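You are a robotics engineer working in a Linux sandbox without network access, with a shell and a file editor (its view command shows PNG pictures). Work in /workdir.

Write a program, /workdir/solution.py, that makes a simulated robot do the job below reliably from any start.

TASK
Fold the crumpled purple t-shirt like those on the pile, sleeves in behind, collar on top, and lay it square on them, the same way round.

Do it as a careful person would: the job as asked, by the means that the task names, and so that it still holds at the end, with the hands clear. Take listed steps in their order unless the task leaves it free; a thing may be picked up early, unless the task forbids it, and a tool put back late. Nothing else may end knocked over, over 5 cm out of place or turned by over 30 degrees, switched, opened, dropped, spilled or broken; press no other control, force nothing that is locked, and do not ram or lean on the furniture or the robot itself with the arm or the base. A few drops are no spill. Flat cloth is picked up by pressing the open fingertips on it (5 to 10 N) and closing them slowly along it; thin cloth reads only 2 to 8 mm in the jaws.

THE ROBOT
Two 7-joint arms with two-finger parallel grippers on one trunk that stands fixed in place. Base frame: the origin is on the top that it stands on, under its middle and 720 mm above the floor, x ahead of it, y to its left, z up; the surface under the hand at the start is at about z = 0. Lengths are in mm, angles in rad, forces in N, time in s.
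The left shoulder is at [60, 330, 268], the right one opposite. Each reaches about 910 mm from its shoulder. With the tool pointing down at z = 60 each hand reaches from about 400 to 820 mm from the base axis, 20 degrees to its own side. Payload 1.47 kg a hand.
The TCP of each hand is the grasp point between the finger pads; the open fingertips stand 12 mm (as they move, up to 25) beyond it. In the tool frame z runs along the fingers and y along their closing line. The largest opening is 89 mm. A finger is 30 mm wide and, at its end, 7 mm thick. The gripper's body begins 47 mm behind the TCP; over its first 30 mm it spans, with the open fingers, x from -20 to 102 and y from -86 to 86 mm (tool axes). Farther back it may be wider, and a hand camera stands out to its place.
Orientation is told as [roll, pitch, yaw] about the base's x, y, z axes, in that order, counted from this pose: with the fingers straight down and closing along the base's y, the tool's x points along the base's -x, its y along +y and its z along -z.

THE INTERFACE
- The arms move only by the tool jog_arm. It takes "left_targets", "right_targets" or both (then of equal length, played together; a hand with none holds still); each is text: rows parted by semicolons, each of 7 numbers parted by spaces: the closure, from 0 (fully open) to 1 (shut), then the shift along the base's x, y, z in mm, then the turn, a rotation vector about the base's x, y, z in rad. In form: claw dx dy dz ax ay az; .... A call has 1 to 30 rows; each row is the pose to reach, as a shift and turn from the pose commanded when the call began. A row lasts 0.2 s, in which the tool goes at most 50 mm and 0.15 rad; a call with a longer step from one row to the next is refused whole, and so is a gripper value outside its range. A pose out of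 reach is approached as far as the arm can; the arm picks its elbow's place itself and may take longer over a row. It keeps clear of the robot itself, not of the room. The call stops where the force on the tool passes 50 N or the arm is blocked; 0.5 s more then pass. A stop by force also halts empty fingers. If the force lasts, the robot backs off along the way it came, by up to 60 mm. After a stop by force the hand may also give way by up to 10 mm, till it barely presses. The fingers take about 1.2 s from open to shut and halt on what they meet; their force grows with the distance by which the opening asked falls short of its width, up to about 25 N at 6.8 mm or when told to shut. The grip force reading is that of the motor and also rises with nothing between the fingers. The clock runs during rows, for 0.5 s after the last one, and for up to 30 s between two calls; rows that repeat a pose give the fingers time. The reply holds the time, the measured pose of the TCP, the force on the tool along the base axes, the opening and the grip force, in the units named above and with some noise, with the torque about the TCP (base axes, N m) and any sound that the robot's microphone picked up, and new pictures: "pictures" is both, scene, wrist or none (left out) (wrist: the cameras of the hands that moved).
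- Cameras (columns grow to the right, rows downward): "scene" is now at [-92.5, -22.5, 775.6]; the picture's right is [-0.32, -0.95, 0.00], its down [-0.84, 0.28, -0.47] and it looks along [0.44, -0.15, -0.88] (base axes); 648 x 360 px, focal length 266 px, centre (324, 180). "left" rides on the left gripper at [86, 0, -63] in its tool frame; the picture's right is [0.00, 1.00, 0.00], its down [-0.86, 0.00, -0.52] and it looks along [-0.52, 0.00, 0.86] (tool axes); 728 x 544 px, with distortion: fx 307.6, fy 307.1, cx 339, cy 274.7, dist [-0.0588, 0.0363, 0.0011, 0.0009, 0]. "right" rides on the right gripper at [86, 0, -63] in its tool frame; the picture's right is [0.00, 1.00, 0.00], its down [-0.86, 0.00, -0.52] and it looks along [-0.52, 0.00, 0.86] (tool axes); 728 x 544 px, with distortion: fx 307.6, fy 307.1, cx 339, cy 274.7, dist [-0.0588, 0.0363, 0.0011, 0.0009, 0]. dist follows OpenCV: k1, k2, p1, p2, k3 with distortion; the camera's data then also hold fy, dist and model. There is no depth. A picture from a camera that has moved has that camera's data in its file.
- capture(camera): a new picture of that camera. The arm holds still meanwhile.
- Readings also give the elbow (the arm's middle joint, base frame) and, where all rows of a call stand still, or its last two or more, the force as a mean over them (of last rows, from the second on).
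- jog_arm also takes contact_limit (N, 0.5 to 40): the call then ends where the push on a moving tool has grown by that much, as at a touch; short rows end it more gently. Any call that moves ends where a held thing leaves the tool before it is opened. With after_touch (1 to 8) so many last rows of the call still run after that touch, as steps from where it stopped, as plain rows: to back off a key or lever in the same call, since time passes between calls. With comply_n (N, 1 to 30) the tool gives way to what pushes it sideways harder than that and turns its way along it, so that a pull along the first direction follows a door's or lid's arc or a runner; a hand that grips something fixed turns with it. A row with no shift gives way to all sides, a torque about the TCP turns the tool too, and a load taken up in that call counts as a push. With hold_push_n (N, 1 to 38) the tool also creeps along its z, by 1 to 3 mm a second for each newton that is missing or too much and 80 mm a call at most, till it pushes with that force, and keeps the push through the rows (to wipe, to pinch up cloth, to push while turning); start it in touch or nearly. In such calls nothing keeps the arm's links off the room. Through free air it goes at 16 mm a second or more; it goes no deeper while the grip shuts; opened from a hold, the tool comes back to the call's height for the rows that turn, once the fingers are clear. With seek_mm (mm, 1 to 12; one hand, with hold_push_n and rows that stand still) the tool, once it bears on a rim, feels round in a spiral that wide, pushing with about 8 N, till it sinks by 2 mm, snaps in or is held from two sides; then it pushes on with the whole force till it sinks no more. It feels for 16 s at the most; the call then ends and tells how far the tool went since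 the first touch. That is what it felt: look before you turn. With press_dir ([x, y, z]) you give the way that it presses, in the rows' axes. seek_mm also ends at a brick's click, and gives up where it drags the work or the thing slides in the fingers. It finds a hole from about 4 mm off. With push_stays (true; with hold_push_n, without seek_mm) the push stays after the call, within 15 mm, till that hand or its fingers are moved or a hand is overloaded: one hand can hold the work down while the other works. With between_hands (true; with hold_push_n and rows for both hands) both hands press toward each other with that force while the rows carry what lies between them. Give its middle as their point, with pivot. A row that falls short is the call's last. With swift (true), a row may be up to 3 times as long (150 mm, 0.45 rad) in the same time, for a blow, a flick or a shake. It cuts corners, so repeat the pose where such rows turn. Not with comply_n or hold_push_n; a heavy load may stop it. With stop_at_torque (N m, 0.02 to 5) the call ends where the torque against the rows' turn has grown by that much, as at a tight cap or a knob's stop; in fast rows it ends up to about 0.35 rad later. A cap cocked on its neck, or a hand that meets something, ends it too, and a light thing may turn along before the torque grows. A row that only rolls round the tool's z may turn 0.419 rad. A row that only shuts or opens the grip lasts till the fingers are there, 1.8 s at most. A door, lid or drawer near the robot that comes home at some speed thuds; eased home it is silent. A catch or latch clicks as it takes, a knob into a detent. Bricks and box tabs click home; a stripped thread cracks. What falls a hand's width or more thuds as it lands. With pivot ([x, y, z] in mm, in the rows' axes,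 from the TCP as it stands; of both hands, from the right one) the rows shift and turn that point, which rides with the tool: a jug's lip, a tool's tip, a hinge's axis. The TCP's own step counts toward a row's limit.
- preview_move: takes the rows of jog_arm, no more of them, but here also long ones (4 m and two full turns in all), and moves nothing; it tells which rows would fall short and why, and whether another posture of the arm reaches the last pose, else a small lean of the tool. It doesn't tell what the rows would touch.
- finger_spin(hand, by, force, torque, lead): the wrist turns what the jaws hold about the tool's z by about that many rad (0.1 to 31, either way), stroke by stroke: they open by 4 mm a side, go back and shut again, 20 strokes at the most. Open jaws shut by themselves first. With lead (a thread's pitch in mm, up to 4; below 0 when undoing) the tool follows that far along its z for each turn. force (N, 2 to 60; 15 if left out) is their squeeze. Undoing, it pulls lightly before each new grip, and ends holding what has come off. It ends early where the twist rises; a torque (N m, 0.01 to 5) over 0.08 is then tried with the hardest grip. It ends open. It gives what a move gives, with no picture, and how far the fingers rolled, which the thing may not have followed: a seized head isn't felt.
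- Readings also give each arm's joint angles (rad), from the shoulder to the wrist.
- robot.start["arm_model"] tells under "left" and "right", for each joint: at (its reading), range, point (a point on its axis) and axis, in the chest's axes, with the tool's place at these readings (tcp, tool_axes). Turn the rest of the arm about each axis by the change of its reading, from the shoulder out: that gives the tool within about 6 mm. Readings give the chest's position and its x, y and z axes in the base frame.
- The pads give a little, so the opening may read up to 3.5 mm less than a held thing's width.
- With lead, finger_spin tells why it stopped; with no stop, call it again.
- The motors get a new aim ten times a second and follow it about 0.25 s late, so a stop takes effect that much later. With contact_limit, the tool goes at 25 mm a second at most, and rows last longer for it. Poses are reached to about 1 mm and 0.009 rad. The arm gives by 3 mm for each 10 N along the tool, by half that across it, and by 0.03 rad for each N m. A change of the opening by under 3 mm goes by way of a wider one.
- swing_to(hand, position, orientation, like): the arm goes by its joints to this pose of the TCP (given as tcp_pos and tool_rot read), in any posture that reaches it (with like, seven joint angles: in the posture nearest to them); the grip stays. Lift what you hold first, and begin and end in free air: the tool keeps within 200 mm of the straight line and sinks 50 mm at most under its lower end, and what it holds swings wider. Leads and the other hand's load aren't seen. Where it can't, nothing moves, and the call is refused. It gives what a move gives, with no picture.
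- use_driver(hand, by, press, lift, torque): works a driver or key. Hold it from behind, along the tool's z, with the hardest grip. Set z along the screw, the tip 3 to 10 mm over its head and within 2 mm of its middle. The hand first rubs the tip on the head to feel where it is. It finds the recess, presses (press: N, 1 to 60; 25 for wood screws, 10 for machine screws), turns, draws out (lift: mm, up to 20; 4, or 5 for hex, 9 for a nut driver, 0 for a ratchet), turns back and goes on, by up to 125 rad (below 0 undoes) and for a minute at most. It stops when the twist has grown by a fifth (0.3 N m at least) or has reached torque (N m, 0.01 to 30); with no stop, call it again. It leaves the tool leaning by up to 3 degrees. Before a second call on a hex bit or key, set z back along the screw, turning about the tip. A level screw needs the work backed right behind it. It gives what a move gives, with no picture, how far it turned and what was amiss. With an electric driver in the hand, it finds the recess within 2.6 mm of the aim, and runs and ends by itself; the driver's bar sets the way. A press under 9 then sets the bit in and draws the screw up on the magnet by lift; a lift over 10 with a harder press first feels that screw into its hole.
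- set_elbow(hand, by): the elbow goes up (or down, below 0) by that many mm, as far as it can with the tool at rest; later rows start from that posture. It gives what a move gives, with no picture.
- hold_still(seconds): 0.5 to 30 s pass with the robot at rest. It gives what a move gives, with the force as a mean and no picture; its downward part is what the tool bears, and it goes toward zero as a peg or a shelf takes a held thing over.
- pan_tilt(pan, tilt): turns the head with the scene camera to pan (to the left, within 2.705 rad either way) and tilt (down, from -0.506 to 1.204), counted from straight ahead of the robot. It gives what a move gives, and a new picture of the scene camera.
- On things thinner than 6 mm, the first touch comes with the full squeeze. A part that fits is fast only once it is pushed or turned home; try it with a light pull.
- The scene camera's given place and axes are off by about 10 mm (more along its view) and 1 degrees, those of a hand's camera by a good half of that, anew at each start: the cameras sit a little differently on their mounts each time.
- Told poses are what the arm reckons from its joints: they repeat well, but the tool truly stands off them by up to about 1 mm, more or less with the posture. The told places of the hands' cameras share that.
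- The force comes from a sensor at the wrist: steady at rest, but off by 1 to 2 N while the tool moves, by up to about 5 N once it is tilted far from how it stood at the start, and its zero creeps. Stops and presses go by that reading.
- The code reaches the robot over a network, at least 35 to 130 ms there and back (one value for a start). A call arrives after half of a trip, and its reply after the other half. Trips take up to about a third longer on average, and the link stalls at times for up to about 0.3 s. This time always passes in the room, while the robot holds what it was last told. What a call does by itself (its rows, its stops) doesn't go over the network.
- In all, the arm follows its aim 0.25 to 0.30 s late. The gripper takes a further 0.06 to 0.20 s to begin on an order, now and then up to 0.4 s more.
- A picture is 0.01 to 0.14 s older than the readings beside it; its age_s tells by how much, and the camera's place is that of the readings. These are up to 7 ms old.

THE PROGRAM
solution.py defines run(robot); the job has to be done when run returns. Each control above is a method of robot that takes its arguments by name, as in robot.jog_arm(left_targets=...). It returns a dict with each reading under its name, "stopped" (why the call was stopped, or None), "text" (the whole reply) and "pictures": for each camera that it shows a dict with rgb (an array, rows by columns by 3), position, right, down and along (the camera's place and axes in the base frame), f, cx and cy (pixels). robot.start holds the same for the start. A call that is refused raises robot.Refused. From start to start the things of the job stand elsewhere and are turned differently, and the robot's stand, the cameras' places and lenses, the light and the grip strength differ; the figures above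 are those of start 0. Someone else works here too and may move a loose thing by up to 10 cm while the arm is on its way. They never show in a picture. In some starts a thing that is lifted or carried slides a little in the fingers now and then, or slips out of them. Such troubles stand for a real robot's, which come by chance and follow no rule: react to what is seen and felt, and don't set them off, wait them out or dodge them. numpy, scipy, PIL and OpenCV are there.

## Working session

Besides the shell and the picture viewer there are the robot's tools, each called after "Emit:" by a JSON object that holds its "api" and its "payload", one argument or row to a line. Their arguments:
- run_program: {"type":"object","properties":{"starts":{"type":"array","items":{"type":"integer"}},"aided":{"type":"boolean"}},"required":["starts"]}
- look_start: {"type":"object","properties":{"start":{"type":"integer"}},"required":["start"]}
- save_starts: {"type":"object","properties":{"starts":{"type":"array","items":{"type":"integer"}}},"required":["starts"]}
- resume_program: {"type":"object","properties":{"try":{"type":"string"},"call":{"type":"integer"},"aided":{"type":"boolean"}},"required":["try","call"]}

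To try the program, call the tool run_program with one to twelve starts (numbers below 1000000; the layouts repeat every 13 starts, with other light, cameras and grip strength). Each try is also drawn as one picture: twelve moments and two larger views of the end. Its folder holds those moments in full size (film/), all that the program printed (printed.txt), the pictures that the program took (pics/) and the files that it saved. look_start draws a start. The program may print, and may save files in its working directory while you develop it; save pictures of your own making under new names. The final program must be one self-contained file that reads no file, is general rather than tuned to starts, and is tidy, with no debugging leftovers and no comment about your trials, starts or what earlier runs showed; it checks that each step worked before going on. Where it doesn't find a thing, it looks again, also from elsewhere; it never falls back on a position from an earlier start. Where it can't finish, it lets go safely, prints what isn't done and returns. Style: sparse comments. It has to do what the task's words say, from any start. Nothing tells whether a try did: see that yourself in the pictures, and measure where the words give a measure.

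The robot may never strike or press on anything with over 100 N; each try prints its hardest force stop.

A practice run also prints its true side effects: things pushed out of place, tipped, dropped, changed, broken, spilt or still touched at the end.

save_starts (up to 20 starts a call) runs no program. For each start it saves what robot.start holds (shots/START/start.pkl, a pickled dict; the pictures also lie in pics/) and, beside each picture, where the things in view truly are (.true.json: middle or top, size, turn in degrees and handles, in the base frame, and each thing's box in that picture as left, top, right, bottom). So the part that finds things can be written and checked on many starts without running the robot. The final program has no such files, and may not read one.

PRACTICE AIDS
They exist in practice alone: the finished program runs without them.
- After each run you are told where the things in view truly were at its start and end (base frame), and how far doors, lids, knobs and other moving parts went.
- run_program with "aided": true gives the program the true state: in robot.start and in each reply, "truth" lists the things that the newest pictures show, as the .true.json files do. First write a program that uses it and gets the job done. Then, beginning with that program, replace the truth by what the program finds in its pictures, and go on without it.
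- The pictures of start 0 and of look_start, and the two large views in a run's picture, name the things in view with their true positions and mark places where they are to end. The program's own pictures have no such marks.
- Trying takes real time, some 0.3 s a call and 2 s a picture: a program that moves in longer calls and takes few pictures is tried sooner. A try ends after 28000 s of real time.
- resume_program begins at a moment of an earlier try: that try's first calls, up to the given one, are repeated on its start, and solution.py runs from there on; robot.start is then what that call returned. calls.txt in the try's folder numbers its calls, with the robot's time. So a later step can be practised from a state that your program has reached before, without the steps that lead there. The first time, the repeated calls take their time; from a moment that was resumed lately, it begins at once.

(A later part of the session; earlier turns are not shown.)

```bash
cd /workdir && cat src/d_job.py
```

```text
ROUNDS, CLAW, THINNEST, HOVER, HARDEST = 24, 0.5, 1.2, 170, 2.8
STIFF = 12  # So far, in mm, four layers of cloth go on along leaning fingers before they hang.


def raised(state, mm):
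    return state + [0, 0, mm, 0, 0, 0]


def fingers(state):
    return np.array([Arm(h, state[h]).axes[:, 2] for h in BOTH])


class Job:
    def __init__(self, robot):
        self.body = Body(robot)
        self.errors = np.zeros((2, 6))
        self.green, self.covered = np.zeros((2, NX, NY), bool)
        self.pile = self.home = self.expected = None
        self.pushes, self.laid_by = [], []
        self.on_pile = self.missed = False
        self.setbacks, self.trails_due = 0, 1
        self.last_step = None
        self.rng = np.random.default_rng(0)

    # Looking

    def picture(self, hand):
        pic = self.body.call('capture', camera=HANDS[hand])['pictures'][HANDS[hand]]
        return remounted(pic, self.errors[hand])

    def look(self, points, z, height, avoid=None, hands=BOTH):
        """A picture of these points from above, and the bearing of its camera."""
        hand, state = viewpoint(points, z, height, avoid, hands)
        self.body.travel(state)
        return self.picture(hand), state[hand, 3]

    def map_table(self, pics):
        for pic in pics:
            view = View([pic], 0)
            self.green |= morph(view.kind == GREEN, cv2.MORPH_OPEN, 6)
            self.covered |= view.cloth
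        top = pieces(morph(self.green | self.covered, cv2.MORPH_CLOSE, 25), 1e5)
        if not top:
            raise Failed('the table was not seen')
        self.table = hull_mask(GRID[top[0] & self.green])
        robot = np.any([norm(GRID - at) < r for at, r in zip((*SHOULDERS[:, :2], 0), (64, 64, 52))], 0)
        self.things = robot | (~top[0] & (depth_in(self.table) > 45))

    def scan(self):
        """Where the head camera sees purple cloth, the largest piece first."""
        self.body.travel(ASIDE)
        pics = [self.body.call('pan_tilt', pan=pan, tilt=1.0)['pictures']['scene'] for pan in (-0.6, 0.6)]
        self.map_table(pics)
        cloth = np.any([View([pic], 25).cloth for pic in pics], 0)
        return [GRID[part] for part in pieces(cloth & self.table, 4000)]

    def survey(self):
        """Calibrates the hand cameras, and finds the table, the pile and the shirt."""
        shots = [(h, self.body.robot.start['pictures'][HANDS[h]]) for h in BOTH]
        parts = self.scan()
        self.body.grip(BOTH, [CLAW])
        shots += [(h, self.picture(h)) for h in BOTH]
        middle = np.mean([part.mean(0) for part in parts[:2]] or [(400, 0)], 0)
        for h in BOTH:
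            toward, avoid = middle - SHOULDERS[h, :2], None
            target = SHOULDERS[h, :2] + unit(toward) * np.clip(norm(toward), 380, 540)
            for height in (500, 400):
                try:
                    pic, avoid = self.look(target + np.outer([1, -1], unit(toward) * 250), 0, height, avoid, (h,))
                    shots.append((h, pic))
                except Failed as trouble:
                    print(trouble)
        self.errors = mount_errors(shots)
        pics = [remounted(pic, self.errors[h]) for h, pic in shots]
        self.map_table(pics)
        pile, quality = max((find_pile(View([pic], 35)) for pic in pics), key=lambda fit: fit[1])
        if not any(map(self.locate_pile, ([box(pile, PILE_HALF)] if quality > 0.5 else []) + parts)):
            raise Failed('the pile was not found')
        self.expected = self.off_pile(parts)

    def off_pile(self, parts):
        rests = [part[(np.abs(self.pile.local(part)) > PILE_HALF + 45).any(1)] for part in parts]
        return max(rests, key=len) if any(len(rest) > 500 for rest in rests) else None

    def locate_pile(self, points=None):
        """Looks for the pile about these points, or where it last stood."""
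        points, avoid = box(self.pile, PILE_HALF) if points is None else points, None
        for _ in range(3):
            pic, avoid = self.look(points, PILE_TOP, 330, avoid)
            pose, quality = find_pile(View([pic], 35))
            if quality > 0.5 and norm(pose.at - points.mean(0)) < 50:
                self.pile = pose
                return True
            if quality > 0.4:
                points, avoid = box(pose, PILE_HALF), None
        return False

    def find_shirt(self):
        """A view that shows the whole shirt and no other cloth, or None."""
        free = self.table & ~morph(self.things, cv2.MORPH_DILATE, 12)
        for spot in ((420, 0), (420, 0), (300, 420), (300, -420)):
            if self.expected is None:
                self.expected = self.off_pile(self.scan())
            pics, points = [], spot + np.array([[200, 200], [-200, -200]]) if self.expected is None else self.expected
            for height in (np.clip(0.9 * np.ptp(points, axis=0).max(), 340, 520), 420, 420):
                pics.append(self.look(points, 0, height)[0])
                if (View(pics[-1:], 35).kind == GREEN)[hull_mask(box(self.pile, PILE_HALF - 20))].mean() > 0.06:
                    self.locate_pile()
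                view = View(pics, 6).single_out(self.pile, free)
                if not view.cuts:
                    break
                points = GRID[view.cuts[0]]
            self.expected = GRID[view.cloth] if view.cloth.any() else None
            if self.expected is not None:
                return view
        return None

    # Handling

    def pinch(self, hands, state, view, claw=CLAW, least=THINNEST):
        above = raised(state, HOVER)
        if len(hands) == 2:
            above[:, :2] += np.outer(SIDES, unit(state[LEFT, :2] - state[RIGHT, :2])) * 35
        self.body.travel(above)
        bare = View([self.picture(hands[0])], view.z).kind == GREEN
        if (bare & (depth_in(view.cloth) > 16)).sum() * RES ** 2 > 2500:
            raise Failed('the shirt has moved')
        self.body.glide(hands, [raised(state, 85), raised(state, 35), raised(state, 5)], claw, step=45)
        self.body.grip(hands, [*np.linspace(claw, 1, 4)[1:], 1], hold_push_n=6)
        if min(self.body.read(h, 'finger_gap') for h in hands) < least:
            raise Failed('a pinch caught too little cloth')

    def release(self, hands):
        self.body.grip(hands, [0.65])
        state = self.body.state()
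        above = raised(state, 60)
        above[:, 2] = np.maximum(above[:, 2], HOVER)
        self.body.glide(hands, [raised(state, 50), above], step=45)

    def room(self, things=False):
        return Room(self.table, self.things | things, self.pile)

    def plan_trail(self, hand, end, z, middle, cameras):
        room, bends = self.room(), (0, -110, 110)

        def lying(place, bend):
            ends = np.array([bent(place, 0, l, bend) for l in (0, -430, -520)])
            return (room.cost(ends, bent(place, *TRAIL, bend)) + room.brink(ends) + np.abs(bend) / 300
                    + (awkward(ends[0], ends[1]) + awkward(ends[0], ends[2])) / 2)

        def ground(place):
            return norm(place.at - end) / 3000 + room.drop_risk(middle, place(0, -570))

        def strain(place, camera, penalty, bend):
            keys = trail_keys(hand, end, z, middle, place, camera, bend)
            return lying(place, bend) + penalty + effort((hand,), keys, room.relief)

        choices = np.array([(*camera, bend) for camera in cameras for bend in bends])
        cost, place, (camera, _, bend) = search(self.rng, ground, strain, choices,
                                                lambda place: np.min([lying(place, b) for b in bends], 0))
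        return cost, hand, trail_keys(hand, end, z, middle, place, camera, bend), bent(place, *TRAIL, bend)[:, 0]

    def trail(self, view, ends=None, z=0):
        """Lets the shirt hang out from one hand; what hung lowest before is likely a sleeve or a corner of the hem."""
        points, plans = GRID[view.cloth], []
        middle = points.mean(0).astype(float)
        ends = np.array(ends or loose_ends(view.cloth, self.room().firm))
        ranks = np.arange(len(ends), dtype=float)
        if len(self.laid_by):
            hung = norm(ends[:, None] - np.linspace(self.laid_by[0], self.laid_by[-1], 9)).min(1)
            ranks = 9 * (hung < 60) - hung / 60
        ranks += self.rng.uniform(0, min(self.setbacks / 3, 2), len(ends))
        order = np.argsort(ranks)[:4]
        for rank, end in zip(ranks[order] - ranks.min(), ends[order]):
            turns = np.arange(8) * np.pi / 4
            cameras = np.stack([bearing(end - middle) + turns, 0.4 * np.abs(np.cos(turns))], 1)
            for h in BOTH:
                if norm(end - SHOULDERS[h, :2]) < 830:
                    cost, *plan = self.plan_trail(h, end, z, middle, cameras)
                    plans.append((cost + 0.5 * rank, *plan))
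            if plans and min(plan[0] for plan in plans) < 1.5 + 0.5 * rank:
                break
        if not plans:
            raise Failed('the shirt is out of reach')
        _, hand, keys, footprint = min(plans, key=lambda plan: plan[0])
        self.pinch((hand,), keys[0], view)
        self.expected, self.laid_by = footprint, keys[-1][hand:hand + 1, :2]
        self.body.glide((hand,), keys[1:4], step=40, rest=3)
        self.on_pile = False
        self.body.shake((hand,), perp(unit(keys[3][hand, :2] - SHOULDERS[hand, :2])))
        self.body.glide((hand,), keys[4:])
        self.release((hand,))
        self.trails_due -= 1
        return True

    def pull(self):
        along = unit(self.body.read(LEFT, 'tcp_pos') - self.body.read(RIGHT, 'tcp_pos'))
        return (self.body.read(RIGHT, 'wrist_force') - self.body.read(LEFT, 'wrist_force')) @ along / 2

    def plan_spread(self, ends, middle, span, widest, keep_face):
        room = self.room()
        across, along = patch((-230, -135, 0), (185, 228, widest / 2))
        cases = [[(215 * k, -138), (12 * k, -298)] for k in (1, -1)] + [mirrored((150, -305))]

        def ground(place):
            return (norm(place(0, -200) - middle) / 3000 + room.brink(place(column([-145, 145]), -320))
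                    + room.drop_risk(middle, place(0, -365)) + room.drop_risk(place(-200, -365), place(200, -365)))

        def lying(place, short):
            return (room.cost(place(*SPREAD), place(across, np.minimum(along, -short))) + short / 200
                    + room.brink(place(column([-110, 110]), -40 - short)) + 2 * room.brink(place(column([-60, 60]), -short)))

        def rough(place):
            return (np.min([lying(place, k) + awkward(place(widest / 2, -k), place(-widest / 2, -k)) for k in (0, 60)], 0)
                    + np.mean([awkward(place(*a), place(*b)) for a, b in cases], 0))

        def keys(width, place, short, *grip):
            return lay_keys(ends, middle, width, 350, room.relief, place, *grip, short=short)

        def strain(place, short, *grip):
            efforts = [effort(BOTH, keys(width, place, short, *grip), room.relief) for width in {span, widest}]
            return (lying(place, short) + 1.5 * np.max(efforts, 0) + 2.5 * keep_face * turned_over(place, grip[0])
                    + np.mean([pinch_effort(place, spots, room) for spots in cases], 0))

        _, place, choice = search(self.rng, ground, strain, SPREAD_GRIPS, rough)
        return place, lambda width: keys(width, place, *choice)

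    def spread(self, view):
        """Lifts the shirt by two far ends, if possible by its sleeves, draws it taut and lays it down."""
        middle, room, pairs = GRID[view.cloth].mean(0).astype(float), self.room(), []
        chests = view.keycaps()[:1]
        for ends in itertools.permutations(loose_ends(view.cloth, room.firm), 2):
            spots = [chest.local(np.array(ends)) for chest in chests]
            sleeves = any((np.abs(spot - [[250, 15], [-250, 15]]) < [110, 80]).all() for spot in spots)
            span = 0.97 * norm(ends[0] - ends[1])
            far = span > (490 if self.trails_due > 0 else 425 + 20 * self.trails_due) and ends[0][1] > ends[1][1]
            if (sleeves and span > 385 or far) and not all(any(norm(end - held) < 60 for held in self.laid_by) for end in ends):
                pairs.append((30 * awkward(*ends) - span - 250 * sleeves, ends, span, sleeves))
        for _, ends, span, sleeves in sorted(pairs, key=lambda pair: pair[0])[:2]:
            widest = max(span, min(span + 130, 545))
            place, keys_for = self.plan_spread(ends, middle, span, widest, sleeves)
            keys = keys_for(span)
            if effort(BOTH, keys, room.relief) < HARDEST:
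                break
        else:
            return False
        self.pinch(BOTH, keys[0], view)
        self.expected = place(*patch((-350, 0), (150, 280)))[:, 0]
        self.body.glide(BOTH, keys[1:4], step=38, rest=4)
        slack = self.pull()
        while span < widest - 5 and self.pull() < slack + 1.1:
            span = min(span + 20, widest)
            keys = keys_for(span)
            self.body.glide(BOTH, keys[3:4], rest=2)
        self.body.glide(BOTH, keys[4:])
        self.release(BOTH)
        self.setbacks += 1
        self.laid_by, self.trails_due = keys[-1][:, :2], 1
        return True

    def lay(self, view, keys, footprint):
        self.pinch(BOTH, keys[0], view)
        self.expected, self.laid_by = footprint[:, 0], []
        self.body.glide(BOTH, keys[1:4], step=36, rest=4)
        self.body.glide(BOTH, keys[4:], step=30)
        self.release(BOTH)
        return True

    def plan_flat(self, shirt, spots, face_up):
        """Lifts the shirt by two spots (s, l) at its shoulders or its hem; face_up is a likelihood."""
        room, s, l = self.room(), norm(spots[0] - spots[1]) / 2, spots[:, 1].mean()
        by_hem = l < WAIST
        ends = shirt(*spots.T)[::-1 if by_hem else 1]
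        length, other_end = (-l, SHOULDER_PINCHES[0]) if by_hem else (LENGTH + l, HEM_PINCHES[0])
        middle = shirt(0, WAIST)

        def laid(place):
            return (place.reversed() if by_hem else place).shifted(0, -l)

        def lying(place, heap):
            across, along = FLAT
            along = np.minimum(along, -heap) if by_hem else np.maximum(along, heap - LENGTH)
            word = sample(room.off_pile, laid(place)(0, LETTERS))
            return (room.cost(laid(place)(*FLANKS), laid(place)(across, along)) + excess(word, 40, -40) + heap / 300
                    + room.drop_risk(middle, place(0, heap - length)))

        def rough(place):
            return (np.minimum(lying(place, 0), lying(place, 90)) + awkward(place(s, 0), place(-s, 0))
                    + awkward(*(laid(place)(*p) for p in mirrored(WAIST_PINCH))))

        def keys(place, heap, *grip):
            return lay_keys(ends, middle, 2 * s, length, room.relief, place, *grip, heap=heap)

        def strain(place, heap, *grip):
            down = np.where(turned_over(place, grip[0]), face_up, 1 - face_up)
            fold, again = (pinch_effort(laid(place), mirrored(p), room) for p in (WAIST_PINCH, other_end))
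            return (lying(place, heap) + 1.5 * effort(BOTH, keys(place, heap, *grip), room.relief)
                    + (1 - down) * fold + down * (3.5 + again + heap / 40))

        cost, place, choice = search(self.rng, lambda p: norm(laid(p)(0, WAIST) - middle) / 3000, strain, FLAT_GRIPS,
                                     rough)
        return cost, keys(place, *choice), laid(place)(*FLAT)

    def flatten(self, view):
        """Lays the shirt out flat, face up if it can, once its shoulders or its hem lie open."""
        options, plans, room = [], [], self.room()
        shoulders, hem = find_shoulders(view), find_hem(view)
        if shoulders and self.last_step != self.fold_half:
            key = sample(view.kind == YELLOW, shoulders(*patch((KEYCAP - 25, KEYCAP + 35), (30, 30)))).mean()
            # Where a side is folded over, its shoulder is free only near the neck.
            folded = uncovered(view, shoulders(column([110, 130]) * SIDES, -260)) > 0
            options.append((shoulders, [SHOULDER_PINCHES[int(skip):] for skip in folded], float(key > 0.1)))
        if hem:
            word = sample(view.white, hem(*patch((LETTERS - 15, LETTERS + 15), (45, 45)))).mean()
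            hidden = len(self.laid_by) and not (view.yellow & view.cloth).any()
            options.append((hem, [HEM_PINCHES] * 2, 1 if word > 0.25 else 0.5 if hidden else 0))
        for shirt, choices, face_up in options:
            usable = [[(k * s, l) for s, l in spots if room.bare(shirt(k * s, l))] for k, spots in zip(SIDES, choices)]
            if all(usable):
                plans.append(self.plan_flat(shirt, np.array([spots[0] for spots in usable]), face_up))
        for _, keys, footprint in sorted(plans, key=lambda plan: plan[0]):
            if effort(BOTH, keys, room.relief) < HARDEST:
                return self.lay(view, keys, footprint)
        return False

    def dock(self):
        """Where the pile will stand once it is within reach, and what it sweeps on its way there."""
        pushes, stop, swept = plan_pushes(self.pile, self.table, self.things, out_of_reach), self.pile, False
        for axis, distance in pushes:
            start, stop = stop, stop.shifted(*np.eye(2)[axis] * distance)
            swept = swept | hull_mask(np.vstack([box(start, PILE_HALF + 10), box(stop, PILE_HALF + 10)]))
        return stop, swept

    def fold_half(self, view):
        """Lifts the shirt by both sides of its waist, and lays it down with its lower half behind the chest."""
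        found = find_face(view)
        if found is None:
            return False
        shirt, edges = found
        pile, swept = self.dock()
        room, target = self.room(swept), pile.shifted(0, PILE_HALF[1])
        ends, middle = shirt(edges + [21, -21], WAIST), shirt(0, WAIST)
        choices = np.array([(*a, *b) for a in GRIPS[:3, 1:] for b in SIDE_GRIPS[np.argsort(stacking_effort(pile))[:4]]])

        def laid(place):
            return place.reversed().shifted(0, -WAIST)

        def ground(place):
            return (room.cost(laid(place)(*HALVED), laid(place)(*SLEEVES)) + norm(place.at - middle) / 3000
                    + room.drop_risk(middle, place(0, WAIST)))

        def keys(place, *cameras):
            way = np.where(turned_over(place, 1), -1, 1)
            return lay_keys(ends, middle, norm(ends[0] - ends[1]), -WAIST, room.relief, place, way, *cameras)

        def strain(place, *choice):
            return (1.5 * effort(BOTH, keys(place, *choice[:2]), room.relief)
                    + effort(BOTH, side_keys(laid(place), WAIST, SIDE_TOP, target, *choice[2:])))

        _, place, choice = search(self.rng, ground, strain, choices, lambda p: awkward(p(150, -60), p(-150, -60)))
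        if effort(BOTH, keys(place, *choice[:2]), room.relief) > HARDEST or not room.bare(ends):
            return False
        return self.lay(view, keys(place, *choice[:2]), laid(place)(*patch((-250, 0), (260, 260))))

    def push(self, axis, distance):
        hand = min(BOTH, key=lambda h: push_cost(h, self.pile, axis, distance))
        start, stop = push_keys(hand, self.pile, axis, distance)
        self.body.travel(raised(start, HOVER))
        self.body.grip((hand,), [0])
        self.body.glide((hand,), [raised(start, 60), start], step=45)
        self.body.glide((hand,), [stop], step=16)
        back = stop + 20 * join(heading(stop[:, 3]), [0, 0, 0, 0])
        self.body.glide((hand,), [back, raised(back, HOVER)], step=45)
        self.pile = self.pile.shifted(*np.eye(2)[axis] * distance)
        if self.on_pile:
            self.pile = find_packet(self.view_packet(), self.pile)[1]
        else:
            self.locate_pile()

    def move_pile(self, view, trouble):
        pushes = plan_pushes(self.pile, self.table, self.things | view.cloth, trouble)
        for axis, distance in pushes:
            self.home = self.home or self.pile
            self.pushes.append(axis)
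            self.push(axis, distance)
        return bool(pushes)

    def make_room(self, view):
        return not self.pushes and self.move_pile(view, lambda pile: in_the_way(pile) + out_of_reach(pile) / 99)

    def fold_sides(self, view):
        """Carries the halved shirt to the pile, and folds its sides under as it lays it there."""
        found = find_half(view)
        if found is None:
            return False
        self.locate_pile()
        self.move_pile(view, out_of_reach)
        shirt, fold, top = found
        target = self.pile.shifted(0, 5 - (fold + top) / 2)
        s, l = shirt.local(GRID[view.cloth]).T
        edges = np.array([l[np.abs(s - side * SIDE_PINCH) < 4].max() for side in SIDE_GRIPS[:, 0]])
        # The upper pinch has to reach the hem as well, which ends the lower the longer the fold is.
        tops = np.minimum(edges - 19, SIDE_TOP + 1.5 * min(fold + 250, 0)) - 12 * self.missed
        costs = effort(BOTH, side_keys(shirt, fold, tops, target, *SIDE_GRIPS.T), self.room().relief)
        print('side', tops[costs.argmin()], costs)
        if costs.min() > HARDEST + 1:
            return False
        keys = side_keys(shirt, fold, tops[costs.argmin()], target, *SIDE_GRIPS[costs.argmin()])
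        least, self.missed = THINNEST if self.missed else 3.5, True
        self.pinch(BOTH, keys[0], view, 0.4, least)
        self.expected, self.missed = None, False
        keys = [key + STIFF * join(fingers(keys[0]) - fingers(key), [0, 0, 0]) for key in keys]
        self.body.glide(BOTH, keys[1:4], step=34, rest=3)
        self.on_pile = True
        self.body.glide(BOTH, keys[4:], step=28)
        self.release(BOTH)
        return True

    def view_packet(self):
        """The top of the pile, each end seen from straight above, so that raised corners don't distort it."""
        pics = [self.look(box(self.pile.shifted(0, l), PILE_HALF + 15), PILE_TOP, 380)[0] for l in (-110, 110)]
        return View(pics, PILE_TOP + 14, mosaic=True)

    def inspect(self, limit=1):
        """Whether the shirt lies neatly on the pile; if not, it is taken off again."""
        view = self.view_packet()
        view.cloth = find_packet(view, self.pile)[0]
        if untidiness(view, self.pile) <= limit:
            return True
        print('the shirt does not lie neatly on the pile')
        self.laid_by, self.trails_due = [], 2
        self.trail(view, [self.pile(s, l) for l in (-75, -20) for s in (65, -65)], PILE_TOP + 8)
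        return False

    def pat(self):
        """Presses down the two corners of the fold."""
        for side in (1, -1):
            spot, cameras = self.pile(side * 78, -88), np.arange(12) * np.pi / 6
            hand, state = min(((h, one(h, spot, PILE_TOP + 30, c)) for h in BOTH for c in cameras),
                              key=lambda choice: effort(choice[:1], choice[1:]))
            self.body.travel(raised(state, 120))
            self.body.glide((hand,), [raised(state, 45), state], 0.7, step=25)
            self.body.grip((hand,), [0.7] * 8, hold_push_n=5)
            self.body.glide((hand,), [raised(state, 120)], step=45)

    def return_pile(self):
        for axis in self.pushes[::-1] * 2:
            distance = self.pile.local(self.home.at)[axis]
            if abs(distance) > 22:
                self.push(axis, distance - 6 * np.sign(distance))
        if self.home and norm(self.pile.at - self.home.at) > 45:
            raise Failed('the pile is not back in its place')
        self.pushes, self.home = [], None

    def set_down(self, hand):
        """Lowers what hangs from one hand onto a free part of the table."""
        room, cameras = self.room(), np.arange(12) * np.pi / 6
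        merit = np.min([room.inside, room.clear, room.off_pile], 0).clip(max=170) - norm(GRID - HANGING) / 2
        keys = np.array([one(hand, GRID.reshape(-1, 2)[merit.argmax()], z, cameras) for z in (480, 40)])
        above, state = keys[:, effort((hand,), keys, pinch=False).argmin()]
        self.body.travel(np.where(column(np.equal(BOTH, hand)), self.body.state(), ASIDE), detour=False)
        self.body.travel(above, detour=False)
        self.body.glide((hand,), [state])
        self.expected, self.laid_by, self.trails_due, self.on_pile = None, [], 2, False
        self.release((hand,))

    def recover(self):
        """Lets go of the shirt over the table, and lifts the hands clear."""
        body, heights = self.body, self.body.state()[:, 2]
        loads = [body.read(h, 'finger_gap') * (body.claws[h] > 0.9 and heights[h] > 100) for h in BOTH]
        order = np.argsort(loads)
        for hand in order:
            try:
                if hand == order[-1] and loads[hand] > THINNEST:
                    self.set_down(hand)
                elif body.claws[hand] > 0.9 or heights[hand] < 120:
                    self.release((hand,))
            except Failed as trouble:
                print(trouble)

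    def work(self):
        """Each round takes the furthest step that the shirt's state allows and that hasn't kept failing."""
        self.survey()
        steps = ((self.make_room, 1), (self.fold_sides, 2), (self.fold_half, 2), (self.flatten, 3), (self.spread, 3),
                 (self.trail, ROUNDS))
        tries = np.zeros(len(steps))
        for _ in range(ROUNDS):
            try:
                if not self.on_pile:
                    view = self.find_shirt()
                    if view is None and self.inspect():
                        print('the shirt was not found')
                        break
                    for rank, (step, limit) in enumerate(steps if view else ()):
                        tries[rank] += 1
                        if tries[rank] <= limit and step(view):
                            tries[:rank], self.last_step = 0, step
                            break
                        tries[rank] -= 1
                if self.on_pile and self.inspect():
                    self.return_pile()
                    self.pat()
                    if self.inspect(1.2):
                        return
            except Failed as trouble:
                print(trouble)
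                self.setbacks += 1
                self.recover()
        raise Failed('the shirt is not folded')


def run(robot):
    job = Job(robot)
    for stage in (job.work, job.return_pile, lambda: job.body.travel(ASIDE)):
        try:
            stage()
        except Failed as trouble:
            print(f'Not done: {trouble}')
            job.recover()
```

```bash
cd /workdir && cat src/b_see.py; cat src/z_dbg.py; cat mke5.sh; ls ex
```

```text
RES, X0, Y0, NX, NY = 2.0, -200.0, -800.0, 600, 850
OTHER, PURPLE, GREEN, YELLOW, PALE, DARK = range(1, 7)
GRID = (np.dstack(np.meshgrid(np.arange(NX), np.arange(NY), indexing='ij')) * RES + [X0, Y0]).astype(np.float32)

# The shirt's pattern: s runs across it, l toward the collar, from the middle of the neck points.
COLLAR = np.array([(8, -17), (22, -15), (34, -13), (45, -9), (51, -6), (56, -3), (62, -8), (68, -13), (78, -18)])
SHOULDER = np.array([(95, -25), (112, -33), (130, -40), (145, -46)])
SLEEVE = np.array([(170, -58), (200, -77), (228, -100), (255, -120), (243, -150), (228, -180)])
HALF_WIDTH, LENGTH, KEYCAP, LETTERS, WAIST = 174, 467, -143, -202, -236
PILE_SIZE, PILE_HALF, PILE_TOP = np.array([215.0, 244]), np.array([106.0, 119]), 41


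class Pose:
    """A shirt's place on the table, or an array of places."""

    def __init__(self, at, angle):
        self.at, self.angle = np.asarray(at, float), angle
        self.l = heading(angle)
        self.s = -perp(self.l)

    def __call__(self, s, l):
        return self.at + column(s) * self.s + column(l) * self.l

    def reversed(self):
        return Pose(self.at, self.angle + np.pi)

    def local(self, points):
        return (points - self.at) @ np.stack([self.s, self.l], 1)

    def shifted(self, s, l):
        return Pose(self(s, l), self.angle)


def project(pic, points):
    d = points - np.asarray(pic['position'], np.float32)
    x, y, z = (d @ np.asarray(pic[k], np.float32) for k in ('right', 'down', 'along'))
    x, y = x / np.maximum(z, 1), y / np.maximum(z, 1)
    k1, k2, p1, p2, _ = pic.get('dist', [0] * 5)
    r2 = np.minimum(x * x + y * y, 9)
    q = 1 + k1 * r2 + k2 * r2 * r2
    u = pic['f'] * (x * q + 2 * p1 * x * y + p2 * (r2 + 2 * x * x)) + pic['cx']
    v = pic.get('fy', pic['f']) * (y * q + p1 * (r2 + 2 * y * y) + 2 * p2 * x * y) + pic['cy']
    return np.where(column(z > 1), np.stack([u, v], -1), -1e4).astype(np.float32)


def colours(pic):
    rgb = cv2.GaussianBlur(pic['rgb'], (0, 0), 0.8).astype(np.float32) + 6
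    a, b = np.log(rgb[..., 0] / rgb[..., 1]), np.log(rgb[..., 2] / rgb[..., 1])
    out = np.full(a.shape, OTHER, np.uint8)
    out[rgb.max(2) < 75] = DARK
    out[rgb.min(2) > 130] = PALE
    out[(b < -0.2) & (a > -0.03) & (a < -0.4 * b) & (rgb[..., 0] > 140)] = YELLOW
    out[(a < -0.04) & (b < -0.02) & (a + b < -0.15) | (a < -0.14) & (b < 0.08)] = GREEN
    out[(a > 0.06) & (b > 0.18)] = PURPLE
    return out


def remounted(pic, error):
    """The picture with its camera turned (rad) and shifted (mm) along its own axes."""
    axes = np.array([pic['right'], pic['down'], pic['along']]).T
    right, down, along = (axes @ Rotation.from_rotvec(error[:3]).as_matrix()).T
    return dict(pic, right=right, down=down, along=along, position=pic['position'] + axes @ error[3:])


def features(pic):
    """Distinct spots of a picture: their rays in the camera's axes and their descriptors."""
    spots, descriptors = cv2.SIFT_create(2000, contrastThreshold=0.01).detectAndCompute(
        cv2.cvtColor(pic['rgb'], cv2.COLOR_RGB2GRAY), None)
    lens = np.array([[pic['f'], 0, pic['cx']], [0, pic['fy'], pic['cy']], [0, 0, 1]])
    flat = cv2.undistortPoints(np.array([[spot.pt] for spot in spots]), lens, np.array(pic['dist'], float))
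    return unit(join(flat[:, 0], 1)), descriptors


def misfit(pics, rays):
    """The angles by which the rays of matched spots in two pictures fail to meet."""
    u, v = (r @ [p['right'], p['down'], p['along']] for p, r in zip(pics, rays))
    base = np.subtract(pics[0]['position'], pics[1]['position'])
    return np.cross(u, v) @ base / (np.hypot(norm(np.cross(u, base)), norm(np.cross(v, base))) + 1e-6)


def mount_errors(shots):
    """How each hand camera really sits on its mount, from (hand, picture) pairs of a still scene."""
    found, pairs = [features(pic) for _, pic in shots], []
    for i, j in itertools.combinations(range(len(shots)), 2):
        matches = cv2.BFMatcher().knnMatch(found[i][1], found[j][1], k=2)
        m, n = np.array([(a.queryIdx, a.trainIdx) for a, b in matches if a.distance < 0.7 * b.distance],
                        int).reshape(-1, 2).T
        rays = np.array([found[i][0][m], found[j][0][n]])
        rays = rays[:, (np.abs(misfit((shots[i][1], shots[j][1]), rays)) < 0.08) & (norm(rays[0] - rays[1]) > 0.05)]
        if rays.shape[1] > 10:
            pairs.append((i, j, rays[:, ::rays.shape[1] // 80 + 1]))
    usual = np.array([0.01, 0.01, 0.01, 4, 4, 10])

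    def residuals(x, noise):
        pics = [remounted(pic, x.reshape(2, 6)[hand] * usual) for hand, pic in shots]
        r = np.concatenate([[0]] + [misfit((pics[i], pics[j]), rays) for i, j, rays in pairs]) / noise
        return np.r_[np.sign(r) * np.sqrt(np.log1p(r * r)), x]

    x = np.zeros(12)
    for noise in (0.012, 0.005, 0.002):
        x = least_squares(residuals, x, args=(noise,), max_nfev=15).x
    return x.reshape(2, 6) * usual


def morph(mask, operation, mm):
    size = 2 * int(mm / RES) + 1
    kernel = cv2.getStructuringElement(cv2.MORPH_ELLIPSE, (size, size))
    return cv2.morphologyEx(mask.astype(np.uint8), operation, kernel) > 0


def depth_in(mask):
    """Distance to the mask's edge, negative outside."""
    inside, outside = (cv2.distanceTransform(m.astype(np.uint8), cv2.DIST_L2, 5) for m in (mask, ~mask))
    return RES * np.clip(inside - outside, -NY, NY)


def pieces(mask, least):
    """Connected parts of at least that area, the largest first."""
    _, labels, stats, _ = cv2.connectedComponentsWithStats(mask.astype(np.uint8))
    return [labels == i for i in np.argsort(-stats[:, 4]) if i and stats[i, 4] * RES ** 2 > least]


def sample(field, points):
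    i = np.clip(np.rint((points[..., 0] - X0) / RES).astype(int), 0, NX - 1)
    j = np.clip(np.rint((points[..., 1] - Y0) / RES).astype(int), 0, NY - 1)
    return field[i, j]


def hull_mask(points):
    mask = np.zeros((NX, NY), np.uint8)
    corners = np.rint((points - [X0, Y0]) / RES).astype(np.int32)[:, ::-1]
    return cv2.fillConvexPoly(mask, cv2.convexHull(np.ascontiguousarray(corners)), 1) > 0


def box(pose, half):
    return pose(half[0] * np.array([1, 1, -1, -1]), half[1] * np.array([1, -1, -1, 1]))


def patch(levels, widths):
    """Points (s, l) that cover a figure with these half widths at these rising values of l."""
    l = np.linspace(levels[0], levels[-1], 7)
    return np.outer(np.interp(l, levels, widths), np.linspace(-1, 1, 7)).reshape(-1, 1), np.repeat(l, 7)[:, None]


class View:
    """The colours of some pictures, laid out on the level z; the first that shows a spot counts, or the nearest."""

    def __init__(self, pics, z, mosaic=False):
        self.z, self.eyes = z, [np.asarray(pic['position']) for pic in pics]
        self.kind, best = np.zeros((NX, NY), np.uint8), np.full((NX, NY), np.inf)
        for pic, eye in zip(pics, self.eyes):
            uv = project(pic, np.dstack([GRID, np.full((NX, NY), z, np.float32)]))
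            kind = cv2.remap(colours(pic), uv, None, cv2.INTER_NEAREST)
            hidden = morph((kind == 0) | morph(kind == DARK, cv2.MORPH_OPEN, 6), cv2.MORPH_DILATE, 4)
            distance = np.where(hidden, np.inf, mosaic * norm(GRID - eye[:2]))
            self.kind, best = np.where(distance < best, kind, self.kind), np.minimum(distance, best)
        self.blind = np.isinf(best)
        self.cloth = morph(self.kind == PURPLE, cv2.MORPH_OPEN, 2)
        printed = morph((self.kind == YELLOW) | (self.kind == PALE), cv2.MORPH_CLOSE, 8)
        for part in pieces(self.cloth, 3000):
            self.cloth |= printed & hull_mask(GRID[part])
        self.cloth = morph(self.cloth, cv2.MORPH_CLOSE, 6)
        self.yellow = morph(morph(self.cloth & (self.kind == YELLOW), cv2.MORPH_OPEN, 2), cv2.MORPH_CLOSE, 30)
        self.white = self.cloth & (self.kind != PURPLE) & ~morph(self.yellow, cv2.MORPH_DILATE, 4)

    def single_out(self, pile, table):
        """Keeps only the shirt, and blanks what the pile covers and what lies beyond the table."""
        foot = box(pile, PILE_HALF + 14)
        tops = [eye[:2] + (foot - eye[:2]) * (eye[2] - self.z) / (eye[2] - PILE_TOP) for eye in self.eyes]
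        covered = hull_mask(np.vstack([foot, *tops]))
        inside = depth_in(table)
        parts = pieces(morph(self.cloth & (inside > np.where(self.kind == PURPLE, -80, 10)), cv2.MORPH_OPEN, 2), 6000)
        shirt = max(parts, key=lambda part: (part & ~covered).sum(), default=covered) & ~covered
        self.cloth = np.any([shirt & False] + pieces(shirt, 2000), 0)
        self.cuts = pieces(morph(self.cloth, cv2.MORPH_DILATE, 8) & self.blind & table & ~covered, 160)
        self.blind = self.blind | covered | ~(table | self.cloth)
        self.depth = depth_in(self.cloth)
        return self

    def field(self):
        return np.where(self.cloth, 1, np.where(self.blind, 0, -1)).astype(np.float32)

    def words(self):
        """The poses of the whole words on the cloth; the keycap lies toward the collar."""
        poses = []
        for part in pieces(morph(morph(self.white, cv2.MORPH_OPEN, 2), cv2.MORPH_CLOSE, 8), 2000):
            centre, size, angle = cv2.minAreaRect(GRID[part])
            for turn in range(4):
                pose = Pose(centre, np.radians(angle + 90 * turn))
                if (24 < size[turn % 2] < 62 and 80 < size[1 - turn % 2] < 160
                        and sample(self.yellow, pose(*patch((32, 46), (28, 28)))).mean() > 0.5):
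                    poses.append(pose)
        return poses

    def keycaps(self):
        """The poses of the whole keycaps on the cloth; their lettering lies away from the collar."""
        poses, white = [], GRID[self.white]
        for key in (GRID[part].mean(0) for part in pieces(self.yellow, 3500)):
            letters = white[np.abs(norm(white - key) - 70) < 30]
            if len(letters) > 50:
                poses.append(Pose(key, bearing(key - letters.mean(0))))
        return [pose for pose in poses if sample(self.cloth, pose.at)]


def outline(*parts):
    """Points, outward normals and weights along the right half's polylines and their mirror images."""
    rows = []
    for line, weight in parts:
        for a, b in zip(np.array(line[:-1], float), np.array(line[1:], float)):
            n = int(norm(b - a) / 12) + 1
            rows += [[*(a + (b - a) * (i + 0.5) / n), *perp(unit(b - a)), weight] for i in range(n)]
    return np.vstack([rows, np.array(rows) * [-1, 1, -1, 1, 1]])


def match(field, shape, guess, span, turn, slack):
    """The pose near the guess at which the shape lies best on the edges of the field, and how well."""
    pose = guess
    for step, slack, span, turn in ((8.0, 10, span, turn), (2.0, slack, 10, 0.07)):
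        soft = cv2.GaussianBlur(field, (0, 0), 0.6 * slack / RES + 0.5)
        shifts = np.arange(-span, span + 0.1, step)
        places = pose.at + np.stack(np.meshgrid(shifts, shifts), -1).reshape(-1, 1, 2)
        best = -9
        for angle in pose.angle + np.arange(-turn, turn + 1e-6, step / 150):
            inside, outside = (Pose((0, 0), angle)(*(shape[:, :2] + k * (slack + 2) * shape[:, 2:4]).T) for k in (-1, 1))
            score = (sample(soft, places + inside) - sample(soft, places + outside)) @ shape[:, 4] / shape[:, 4].sum() / 2
            if score.max() > best:
                best, found = score.max(), Pose(places[score.argmax(), 0], angle)
        pose = found
    return pose, best


def edge_line(view, pose, half):
    """Slope, height and roughness of the cloth's edge toward the pose's l, where it shows over s within half."""
    (s, l), across = pose.local(GRID[view.cloth]).T, np.linspace(-half, half, 15)
    tops = np.array([l[np.abs(s - a) < 4].max(initial=-999) for a in across])
    seen = ~sample(view.blind, pose(across, tops + 5))
    seen |= seen.sum() < 6
    slope, height = theilslopes(tops[seen], across[seen], method='joint')[:2]
    return slope, height, np.sort(np.abs(tops - slope * across - height) * seen)[-3]


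def find_pile(view):
    """The pile's pose and the quality of the fit: a rectangle about a keycap."""
    shape = outline(([(0, 109), (75, 106)], 1), ([(103, 80), (97, -85)], 1), ([(70, -111), (0, -114)], 1))
    fits = [match(view.field(), shape, key.shifted(0, 28), 24, 0.3, 5) for key in view.keycaps()]
    return max(fits, key=lambda fit: fit[1], default=(None, 0))


def uncovered(view, points):
    """The share of these points at which no cloth lies."""
    return ((sample(view.depth, points) < -4) & ~sample(view.blind, points)).mean(0)


def astray(view, points, cap, unseen):
    """How far these points are from the cloth's outline."""
    return np.where(sample(view.blind, points), unseen, np.minimum(np.abs(sample(view.depth, points)), cap))


def chords(view, least, most, step):
    """The middles and lengths of all lines from one point of the cloth's outline to another, within these lengths."""
    contours = cv2.findContours(view.cloth.T.astype(np.uint8), cv2.RETR_EXTERNAL, cv2.CHAIN_APPROX_NONE)[0]
    points = np.vstack(contours)[::step, 0] * RES + [X0, Y0]
    spans = norm(points[:, None] - points)
    a, b = (points[i] for i in np.nonzero((spans > least) & (spans < most)))
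    return Pose((a + b) / 2, bearing(perp(a - b))), norm(a - b)


def cheapest(poses, costs, limit):
    if not len(costs) or costs.min() > limit:
        return None
    return Pose(poses.at[costs.argmin()], poses.angle[costs.argmin()])


def find_shoulders(view):
    """The pose of a shirt whose collar and shoulders lie open, unless it is folded in half; or None."""
    poses = chords(view, 100, 122, 2)[0].shifted(0, 3)
    collar, shoulder, sleeve = (
        np.array([astray(view, poses(k * line[:, :1], line[:, 1:]), cap, unseen) for k in SIDES])
        for line, cap, unseen in ((COLLAR, 15, 7), (SHOULDER, 40, 12), (SLEEVE, 30, 15)))
    peaks = [[-0.5, 1, -0.5] @ sample(view.depth, poses(k * column([32, 56, 80]), -8)) for k in SIDES]
    costs = (np.sqrt((collar ** 2).mean((0, 1))) - 0.2 * np.min(peaks, 0, initial=11)
             + [0.15, 0.05] @ np.sort(shoulder.mean(1), 0) + 0.04 * sleeve.mean(1).min(0)
             + 10 * uncovered(view, poses(*patch((-150, -75), (120, 120)))))
    pose = cheapest(poses, costs, 5)
    strips = np.linspace(-130, 130, 7), column(np.linspace(-150, -290, 15))
    return pose if pose and (uncovered(view, pose(*strips)) == 0).sum() > 1 else None


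def find_hem(view):
    """The pose of a shirt whose lower half lies open, or None."""
    poses, spans = chords(view, 295, 366, 4)
    across, hull = column(np.linspace(-0.9, 0.9, 11)), cv2.convexHull(GRID[view.cloth])
    hem = astray(view, poses(across * spans / 2, 8 * across ** 2 - 8), 30, 14).mean(0)
    sides = [astray(view, poses(k * spans / 2, column(np.linspace(20, 160, 6))), 30, 18).mean(0) for k in SIDES]
    beyond = np.max([dot(hull - poses(k * spans / 2, 0), unit(k * poses.s - poses.l)).max(0) for k in (1, 0, -1)], 0)
    costs = (hem + [0.35, 0.15] @ np.sort(sides, 0) + np.abs(spans - 340) / 15 + np.maximum(beyond - 15, 0) / 3
             + 30 * uncovered(view, poses(*patch((25, 280), (135, 135)))))
    pose = cheapest(poses, costs, 12)
    return pose and pose.shifted(0, LENGTH - 6)


def find_face(view):
    """The pose of a shirt that lies face up and open about the waist, and the s of its two sides there, or None."""
    sides = outline(([(HALF_WIDTH, WAIST - LETTERS), (HALF_WIDTH, WAIST - LETTERS - 130)], 1))
    for word in view.words():
        fit, quality = match(view.field(), sides, word, 8, 0.14, 5)
        pose = Pose(word.at, fit.angle if quality > 0.5 else word.angle).shifted(0, -LETTERS)
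        s, l = pose.local(GRID[view.cloth]).T
        band = s[(np.abs(l - WAIST + 15) < 10) & (np.abs(s) < 240)]
        edges = np.array([band.min(initial=0), band.max(initial=0)])
        print('face', quality, edges, uncovered(view, pose(*patch((-360, -130), (130, 130)))))
        if (np.abs(edges) > 138).all() and not uncovered(view, pose(*patch((-360, -130), (130, 130)))):
            return pose, np.clip(edges, -HALF_WIDTH, HALF_WIDTH)
    return None


def find_half(view):
    """The pose of a shirt that lies neatly folded in half, face up, and the l of its fold and of its top, or None."""
    points = GRID[view.cloth]
    for key in view.keycaps():
        pose = key
        for _ in range(2):
            slope, depth, rough = edge_line(view, pose.reversed(), 140)
            pose = Pose(key.at, pose.angle + np.arctan(slope))
        skew, fold = wrap(pose.angle - key.angle), KEYCAP - depth
        pose = pose.shifted(80 * skew, -KEYCAP)
        s, l = pose.local(points).T
        top, band = l[np.abs(s) < 110].max(), s[np.abs(l - fold - 25) < 8]
        print('half', fold, top, rough, skew, band.min(initial=0), band.max(initial=0), s.min(), s.max())
        if (rough < 11 and abs(skew) < 0.2 and 228 < top - fold < 265 and -19 < top < 24
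                and min(band.max(initial=0), -band.min(initial=0)) > 134):
            return pose, fold, top
    return None


def find_packet(view, pile):
    """The cloth on and about the pile, and the pose of the rectangle round it."""
    parts = [part for part in pieces(view.cloth, 20000) if sample(part, box(pile, PILE_HALF / 2)).any()]
    if not parts:
        raise Failed('the pile was not seen')
    centre, _, angle = cv2.minAreaRect(GRID[parts[0]])
    return parts[0], Pose(centre, pile.angle + wrap(4 * (np.radians(angle) - pile.angle)) / 4)


def untidiness(view, pile):
    """How far the cloth is from lying square on the pile, keycap in the middle; up to 1 is neat."""
    points, edges = GRID[view.cloth], []
    for turn in range(4):
        side = Pose(pile.at, pile.angle + turn * np.pi / 2)
        local = side.local(points)
        slope, height, _ = edge_line(view, side, 80)
        half = PILE_SIZE[1 - turn % 2] / 2
        edges.append((abs(local[:, 1].max() - half) / 21, abs(slope) / 0.17,
                      (local[:, 1] - slope * local[:, 0] - height).max() / (15 if turn else 24)))
    keys = [max(norm(pile.local(key.at) - [0, -20]) / 30, abs(wrap(key.angle - pile.angle)) / 0.25)
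            for key in view.keycaps()]
    print('inspect', pile.local(points).min(0), pile.local(points).max(0), np.round(edges, 2).tolist(), keys)
    size = np.abs(np.ptp(pile.local(points), axis=0) - PILE_SIZE).max() / 24
    return max(np.max(edges), size, min(keys, default=9))


def loose_ends(cloth, firm):
    """Places to pinch near the outline, if possible on firm ground; the thinnest and most outlying come first."""
    points, spots = GRID[cloth], GRID[cloth & firm if (cloth & firm).any() else cloth]
    ranked, ends = [], []
    for corner in cv2.convexHull(points)[:, 0]:
        distances = norm(spots - corner)
        bulk = (norm(points - corner) < 45).sum() * RES ** 2 / 25
        ranked.append((bulk - norm(corner - points.mean(0)) + 2 * distances.min(),
                       spots[distances < max(34, distances.min() + 12)].mean(0).astype(float)))
    for _, spot in sorted(ranked, key=lambda entry: entry[0]):
        if all(norm(spot - other) > 60 for other in ends):
            ends.append(spot)
    return ends


import os as _os, re as _re, time as _time, traceback as _tb
_LOG = open('log.txt', 'w')
np.set_printoptions(precision=2, suppress=True, linewidth=200)
def print(*a, **k):
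    _LOG.write(' '.join(str(x) for x in a) + '\n'); _LOG.flush()
class _Spy:
    def __init__(s, r): s.r, s.start, s.Refused, s.n, s.truth = r, r.start, r.Refused, 0, r.start.get('truth')
    def __getattr__(s, name):
        def f(**k):
            t = _time.time()
            try: l = getattr(s.r, name)(**k)
            except s.Refused as e:
                print('   !! refused', name, e, {a: np.round(b, 2).tolist() for a, b in k.items() if isinstance(b, list)}); raise
            s.n += 1
            if 'left_tcp_pos' in l:
                print(f"#{s.n} {name} real {_time.time()-t:.0f} t={l['time']}", *[f"{h[0].upper()} {l[h+'_tcp_pos']} g{l[h+'_finger_gap']} F{l[h+'_wrist_force']} q3={l[h+'_joint angles'][2]:.2f} q7={l[h+'_joint angles'][6]:.2f}" for h in HANDS], l.get('stopped') or '')
            extra = [x for x in l['text'].split('\n') if x and not _re.match(r'(time|(left|right)_(tcp|tool|wrist|ft|finger|grip|joint|elbow|mean)|chest|head pan|stopped in|(left|right) joints allow)', x)]
            if extra: print('   >>', ' | '.join(extra)[:400])
            if l.get('truth'):
                s.truth = l['truth']
                if l.get('pictures'):
                    for t in l['truth']:
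                        if t['name'] == 'purple t-shirt': print('   truth', {a: t[a] for a in ('own_corners', 'neck', 'lies_open', 'top_z', 'corners')})
                        elif t['name'].startswith('folded'): print('   truth pile', t['centre'], t['yaw'])
            return l
        return f
_run = run
def run(robot):
    global SPY
    SPY = _Spy(robot)
    try: _run(SPY)
    except Exception: print(_tb.format_exc())
    print('cpu', _time.process_time())
def _logged(name, show):
    f = globals()[name]
    def g(*a, **k):
        r = f(*a, **k); print(name, show(r, a)); return r
    globals()[name] = g
_logged('search', lambda r, a: f'{r[0]:.2f} ground {float(a[1](Pose(r[1].at[None], np.array([r[1].angle])))[0]):.2f} {r[1].at.round()} {np.degrees(r[1].angle):.0f} {r[2]}')
_logged('mount_errors', lambda r, a: r * [57, 57, 57, 1, 1, 1])
def _why(hands, keys, relief):
    out = []
    for i, k in enumerate(keys):
        k = k.reshape(2, 6); arms = [Arm(h, k[h]) for h in BOTH]
        t = {'clash': clash(*arms)}
        for h in hands:
            a = arms[h]; t['strain%d' % h] = a.strain; t['lean%d' % h] = (k[h, 2] < 75) * excess(norm(a.extra_lean), 0.1, 0.75)
            if relief: t['relief%d' % h] = excess((a.balls[9:12, 2] - RADII[9:12] - relief(a.balls[9:12])).min(), 18, -2) + excess(k[h, 2] - relief(k[h]), -10, -35)
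            if i == 0: t['tilt%d' % h] = excess(abs(a.axes[2, 1]), 0.03, 0.3)
        out += [f'{i}:{n}={float(v):.1f}' + (f'(q7 {arms[int(n[-1])].joints[6]:.1f})' if n[:2] == 'st' else '') for n, v in t.items() if v > 0.5]
    return ' '.join(out)
_search, _effort = search, effort
def search(rng, ground, strain, choices, rough):
    global effort
    r = _search(rng, ground, strain, choices, rough)
    if r[0] > 2:
        effort = lambda hands, keys, relief=None, pinch=True: (len(keys) > 1 and print('why', _why(hands, keys, relief)), _effort(hands, keys, relief, pinch))[1]
        strain(r[1], *r[2]); effort = _effort
    return r

for _n in ('find_shoulders', 'find_hem'):
    _logged(_n, lambda r, a: r and f'{r.at.round()} {np.degrees(r.angle):.0f}')
def _method(name):
    f = getattr(Job, name)
    def g(s, *a, **k):
        t = s.body.now['time']; r = f(s, *a, **k)
        if r: print('VIEW' if name == 'find_shirt' else 'DID', name, t, s.body.now['time'], len(r.eyes) if name == 'find_shirt' else '')
        return r
    setattr(Job, name, g)
for _n in ('find_shirt', 'trail', 'spread', 'flatten', 'fold_half', 'fold_sides', 'make_room'): _method(_n)
sh ex.sh e5; python - <<'E'
s=open('solution.py').read()
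old="""            self.body.glide(BOTH, keys[3:4], rest=2)
        self.body.glide(BOTH, keys[4:])"""
assert s.count(old)==1
open('solution.py','w').write(s.replace(old,"""            self.body.glide(BOTH, keys[3:4], rest=2)
        keys = self.extra(keys_for, span, widest)
        self.body.glide(BOTH, keys[4:])"""))
E
common.py
e1.py
e2.py
e3.py
e4.py
e5.py
```

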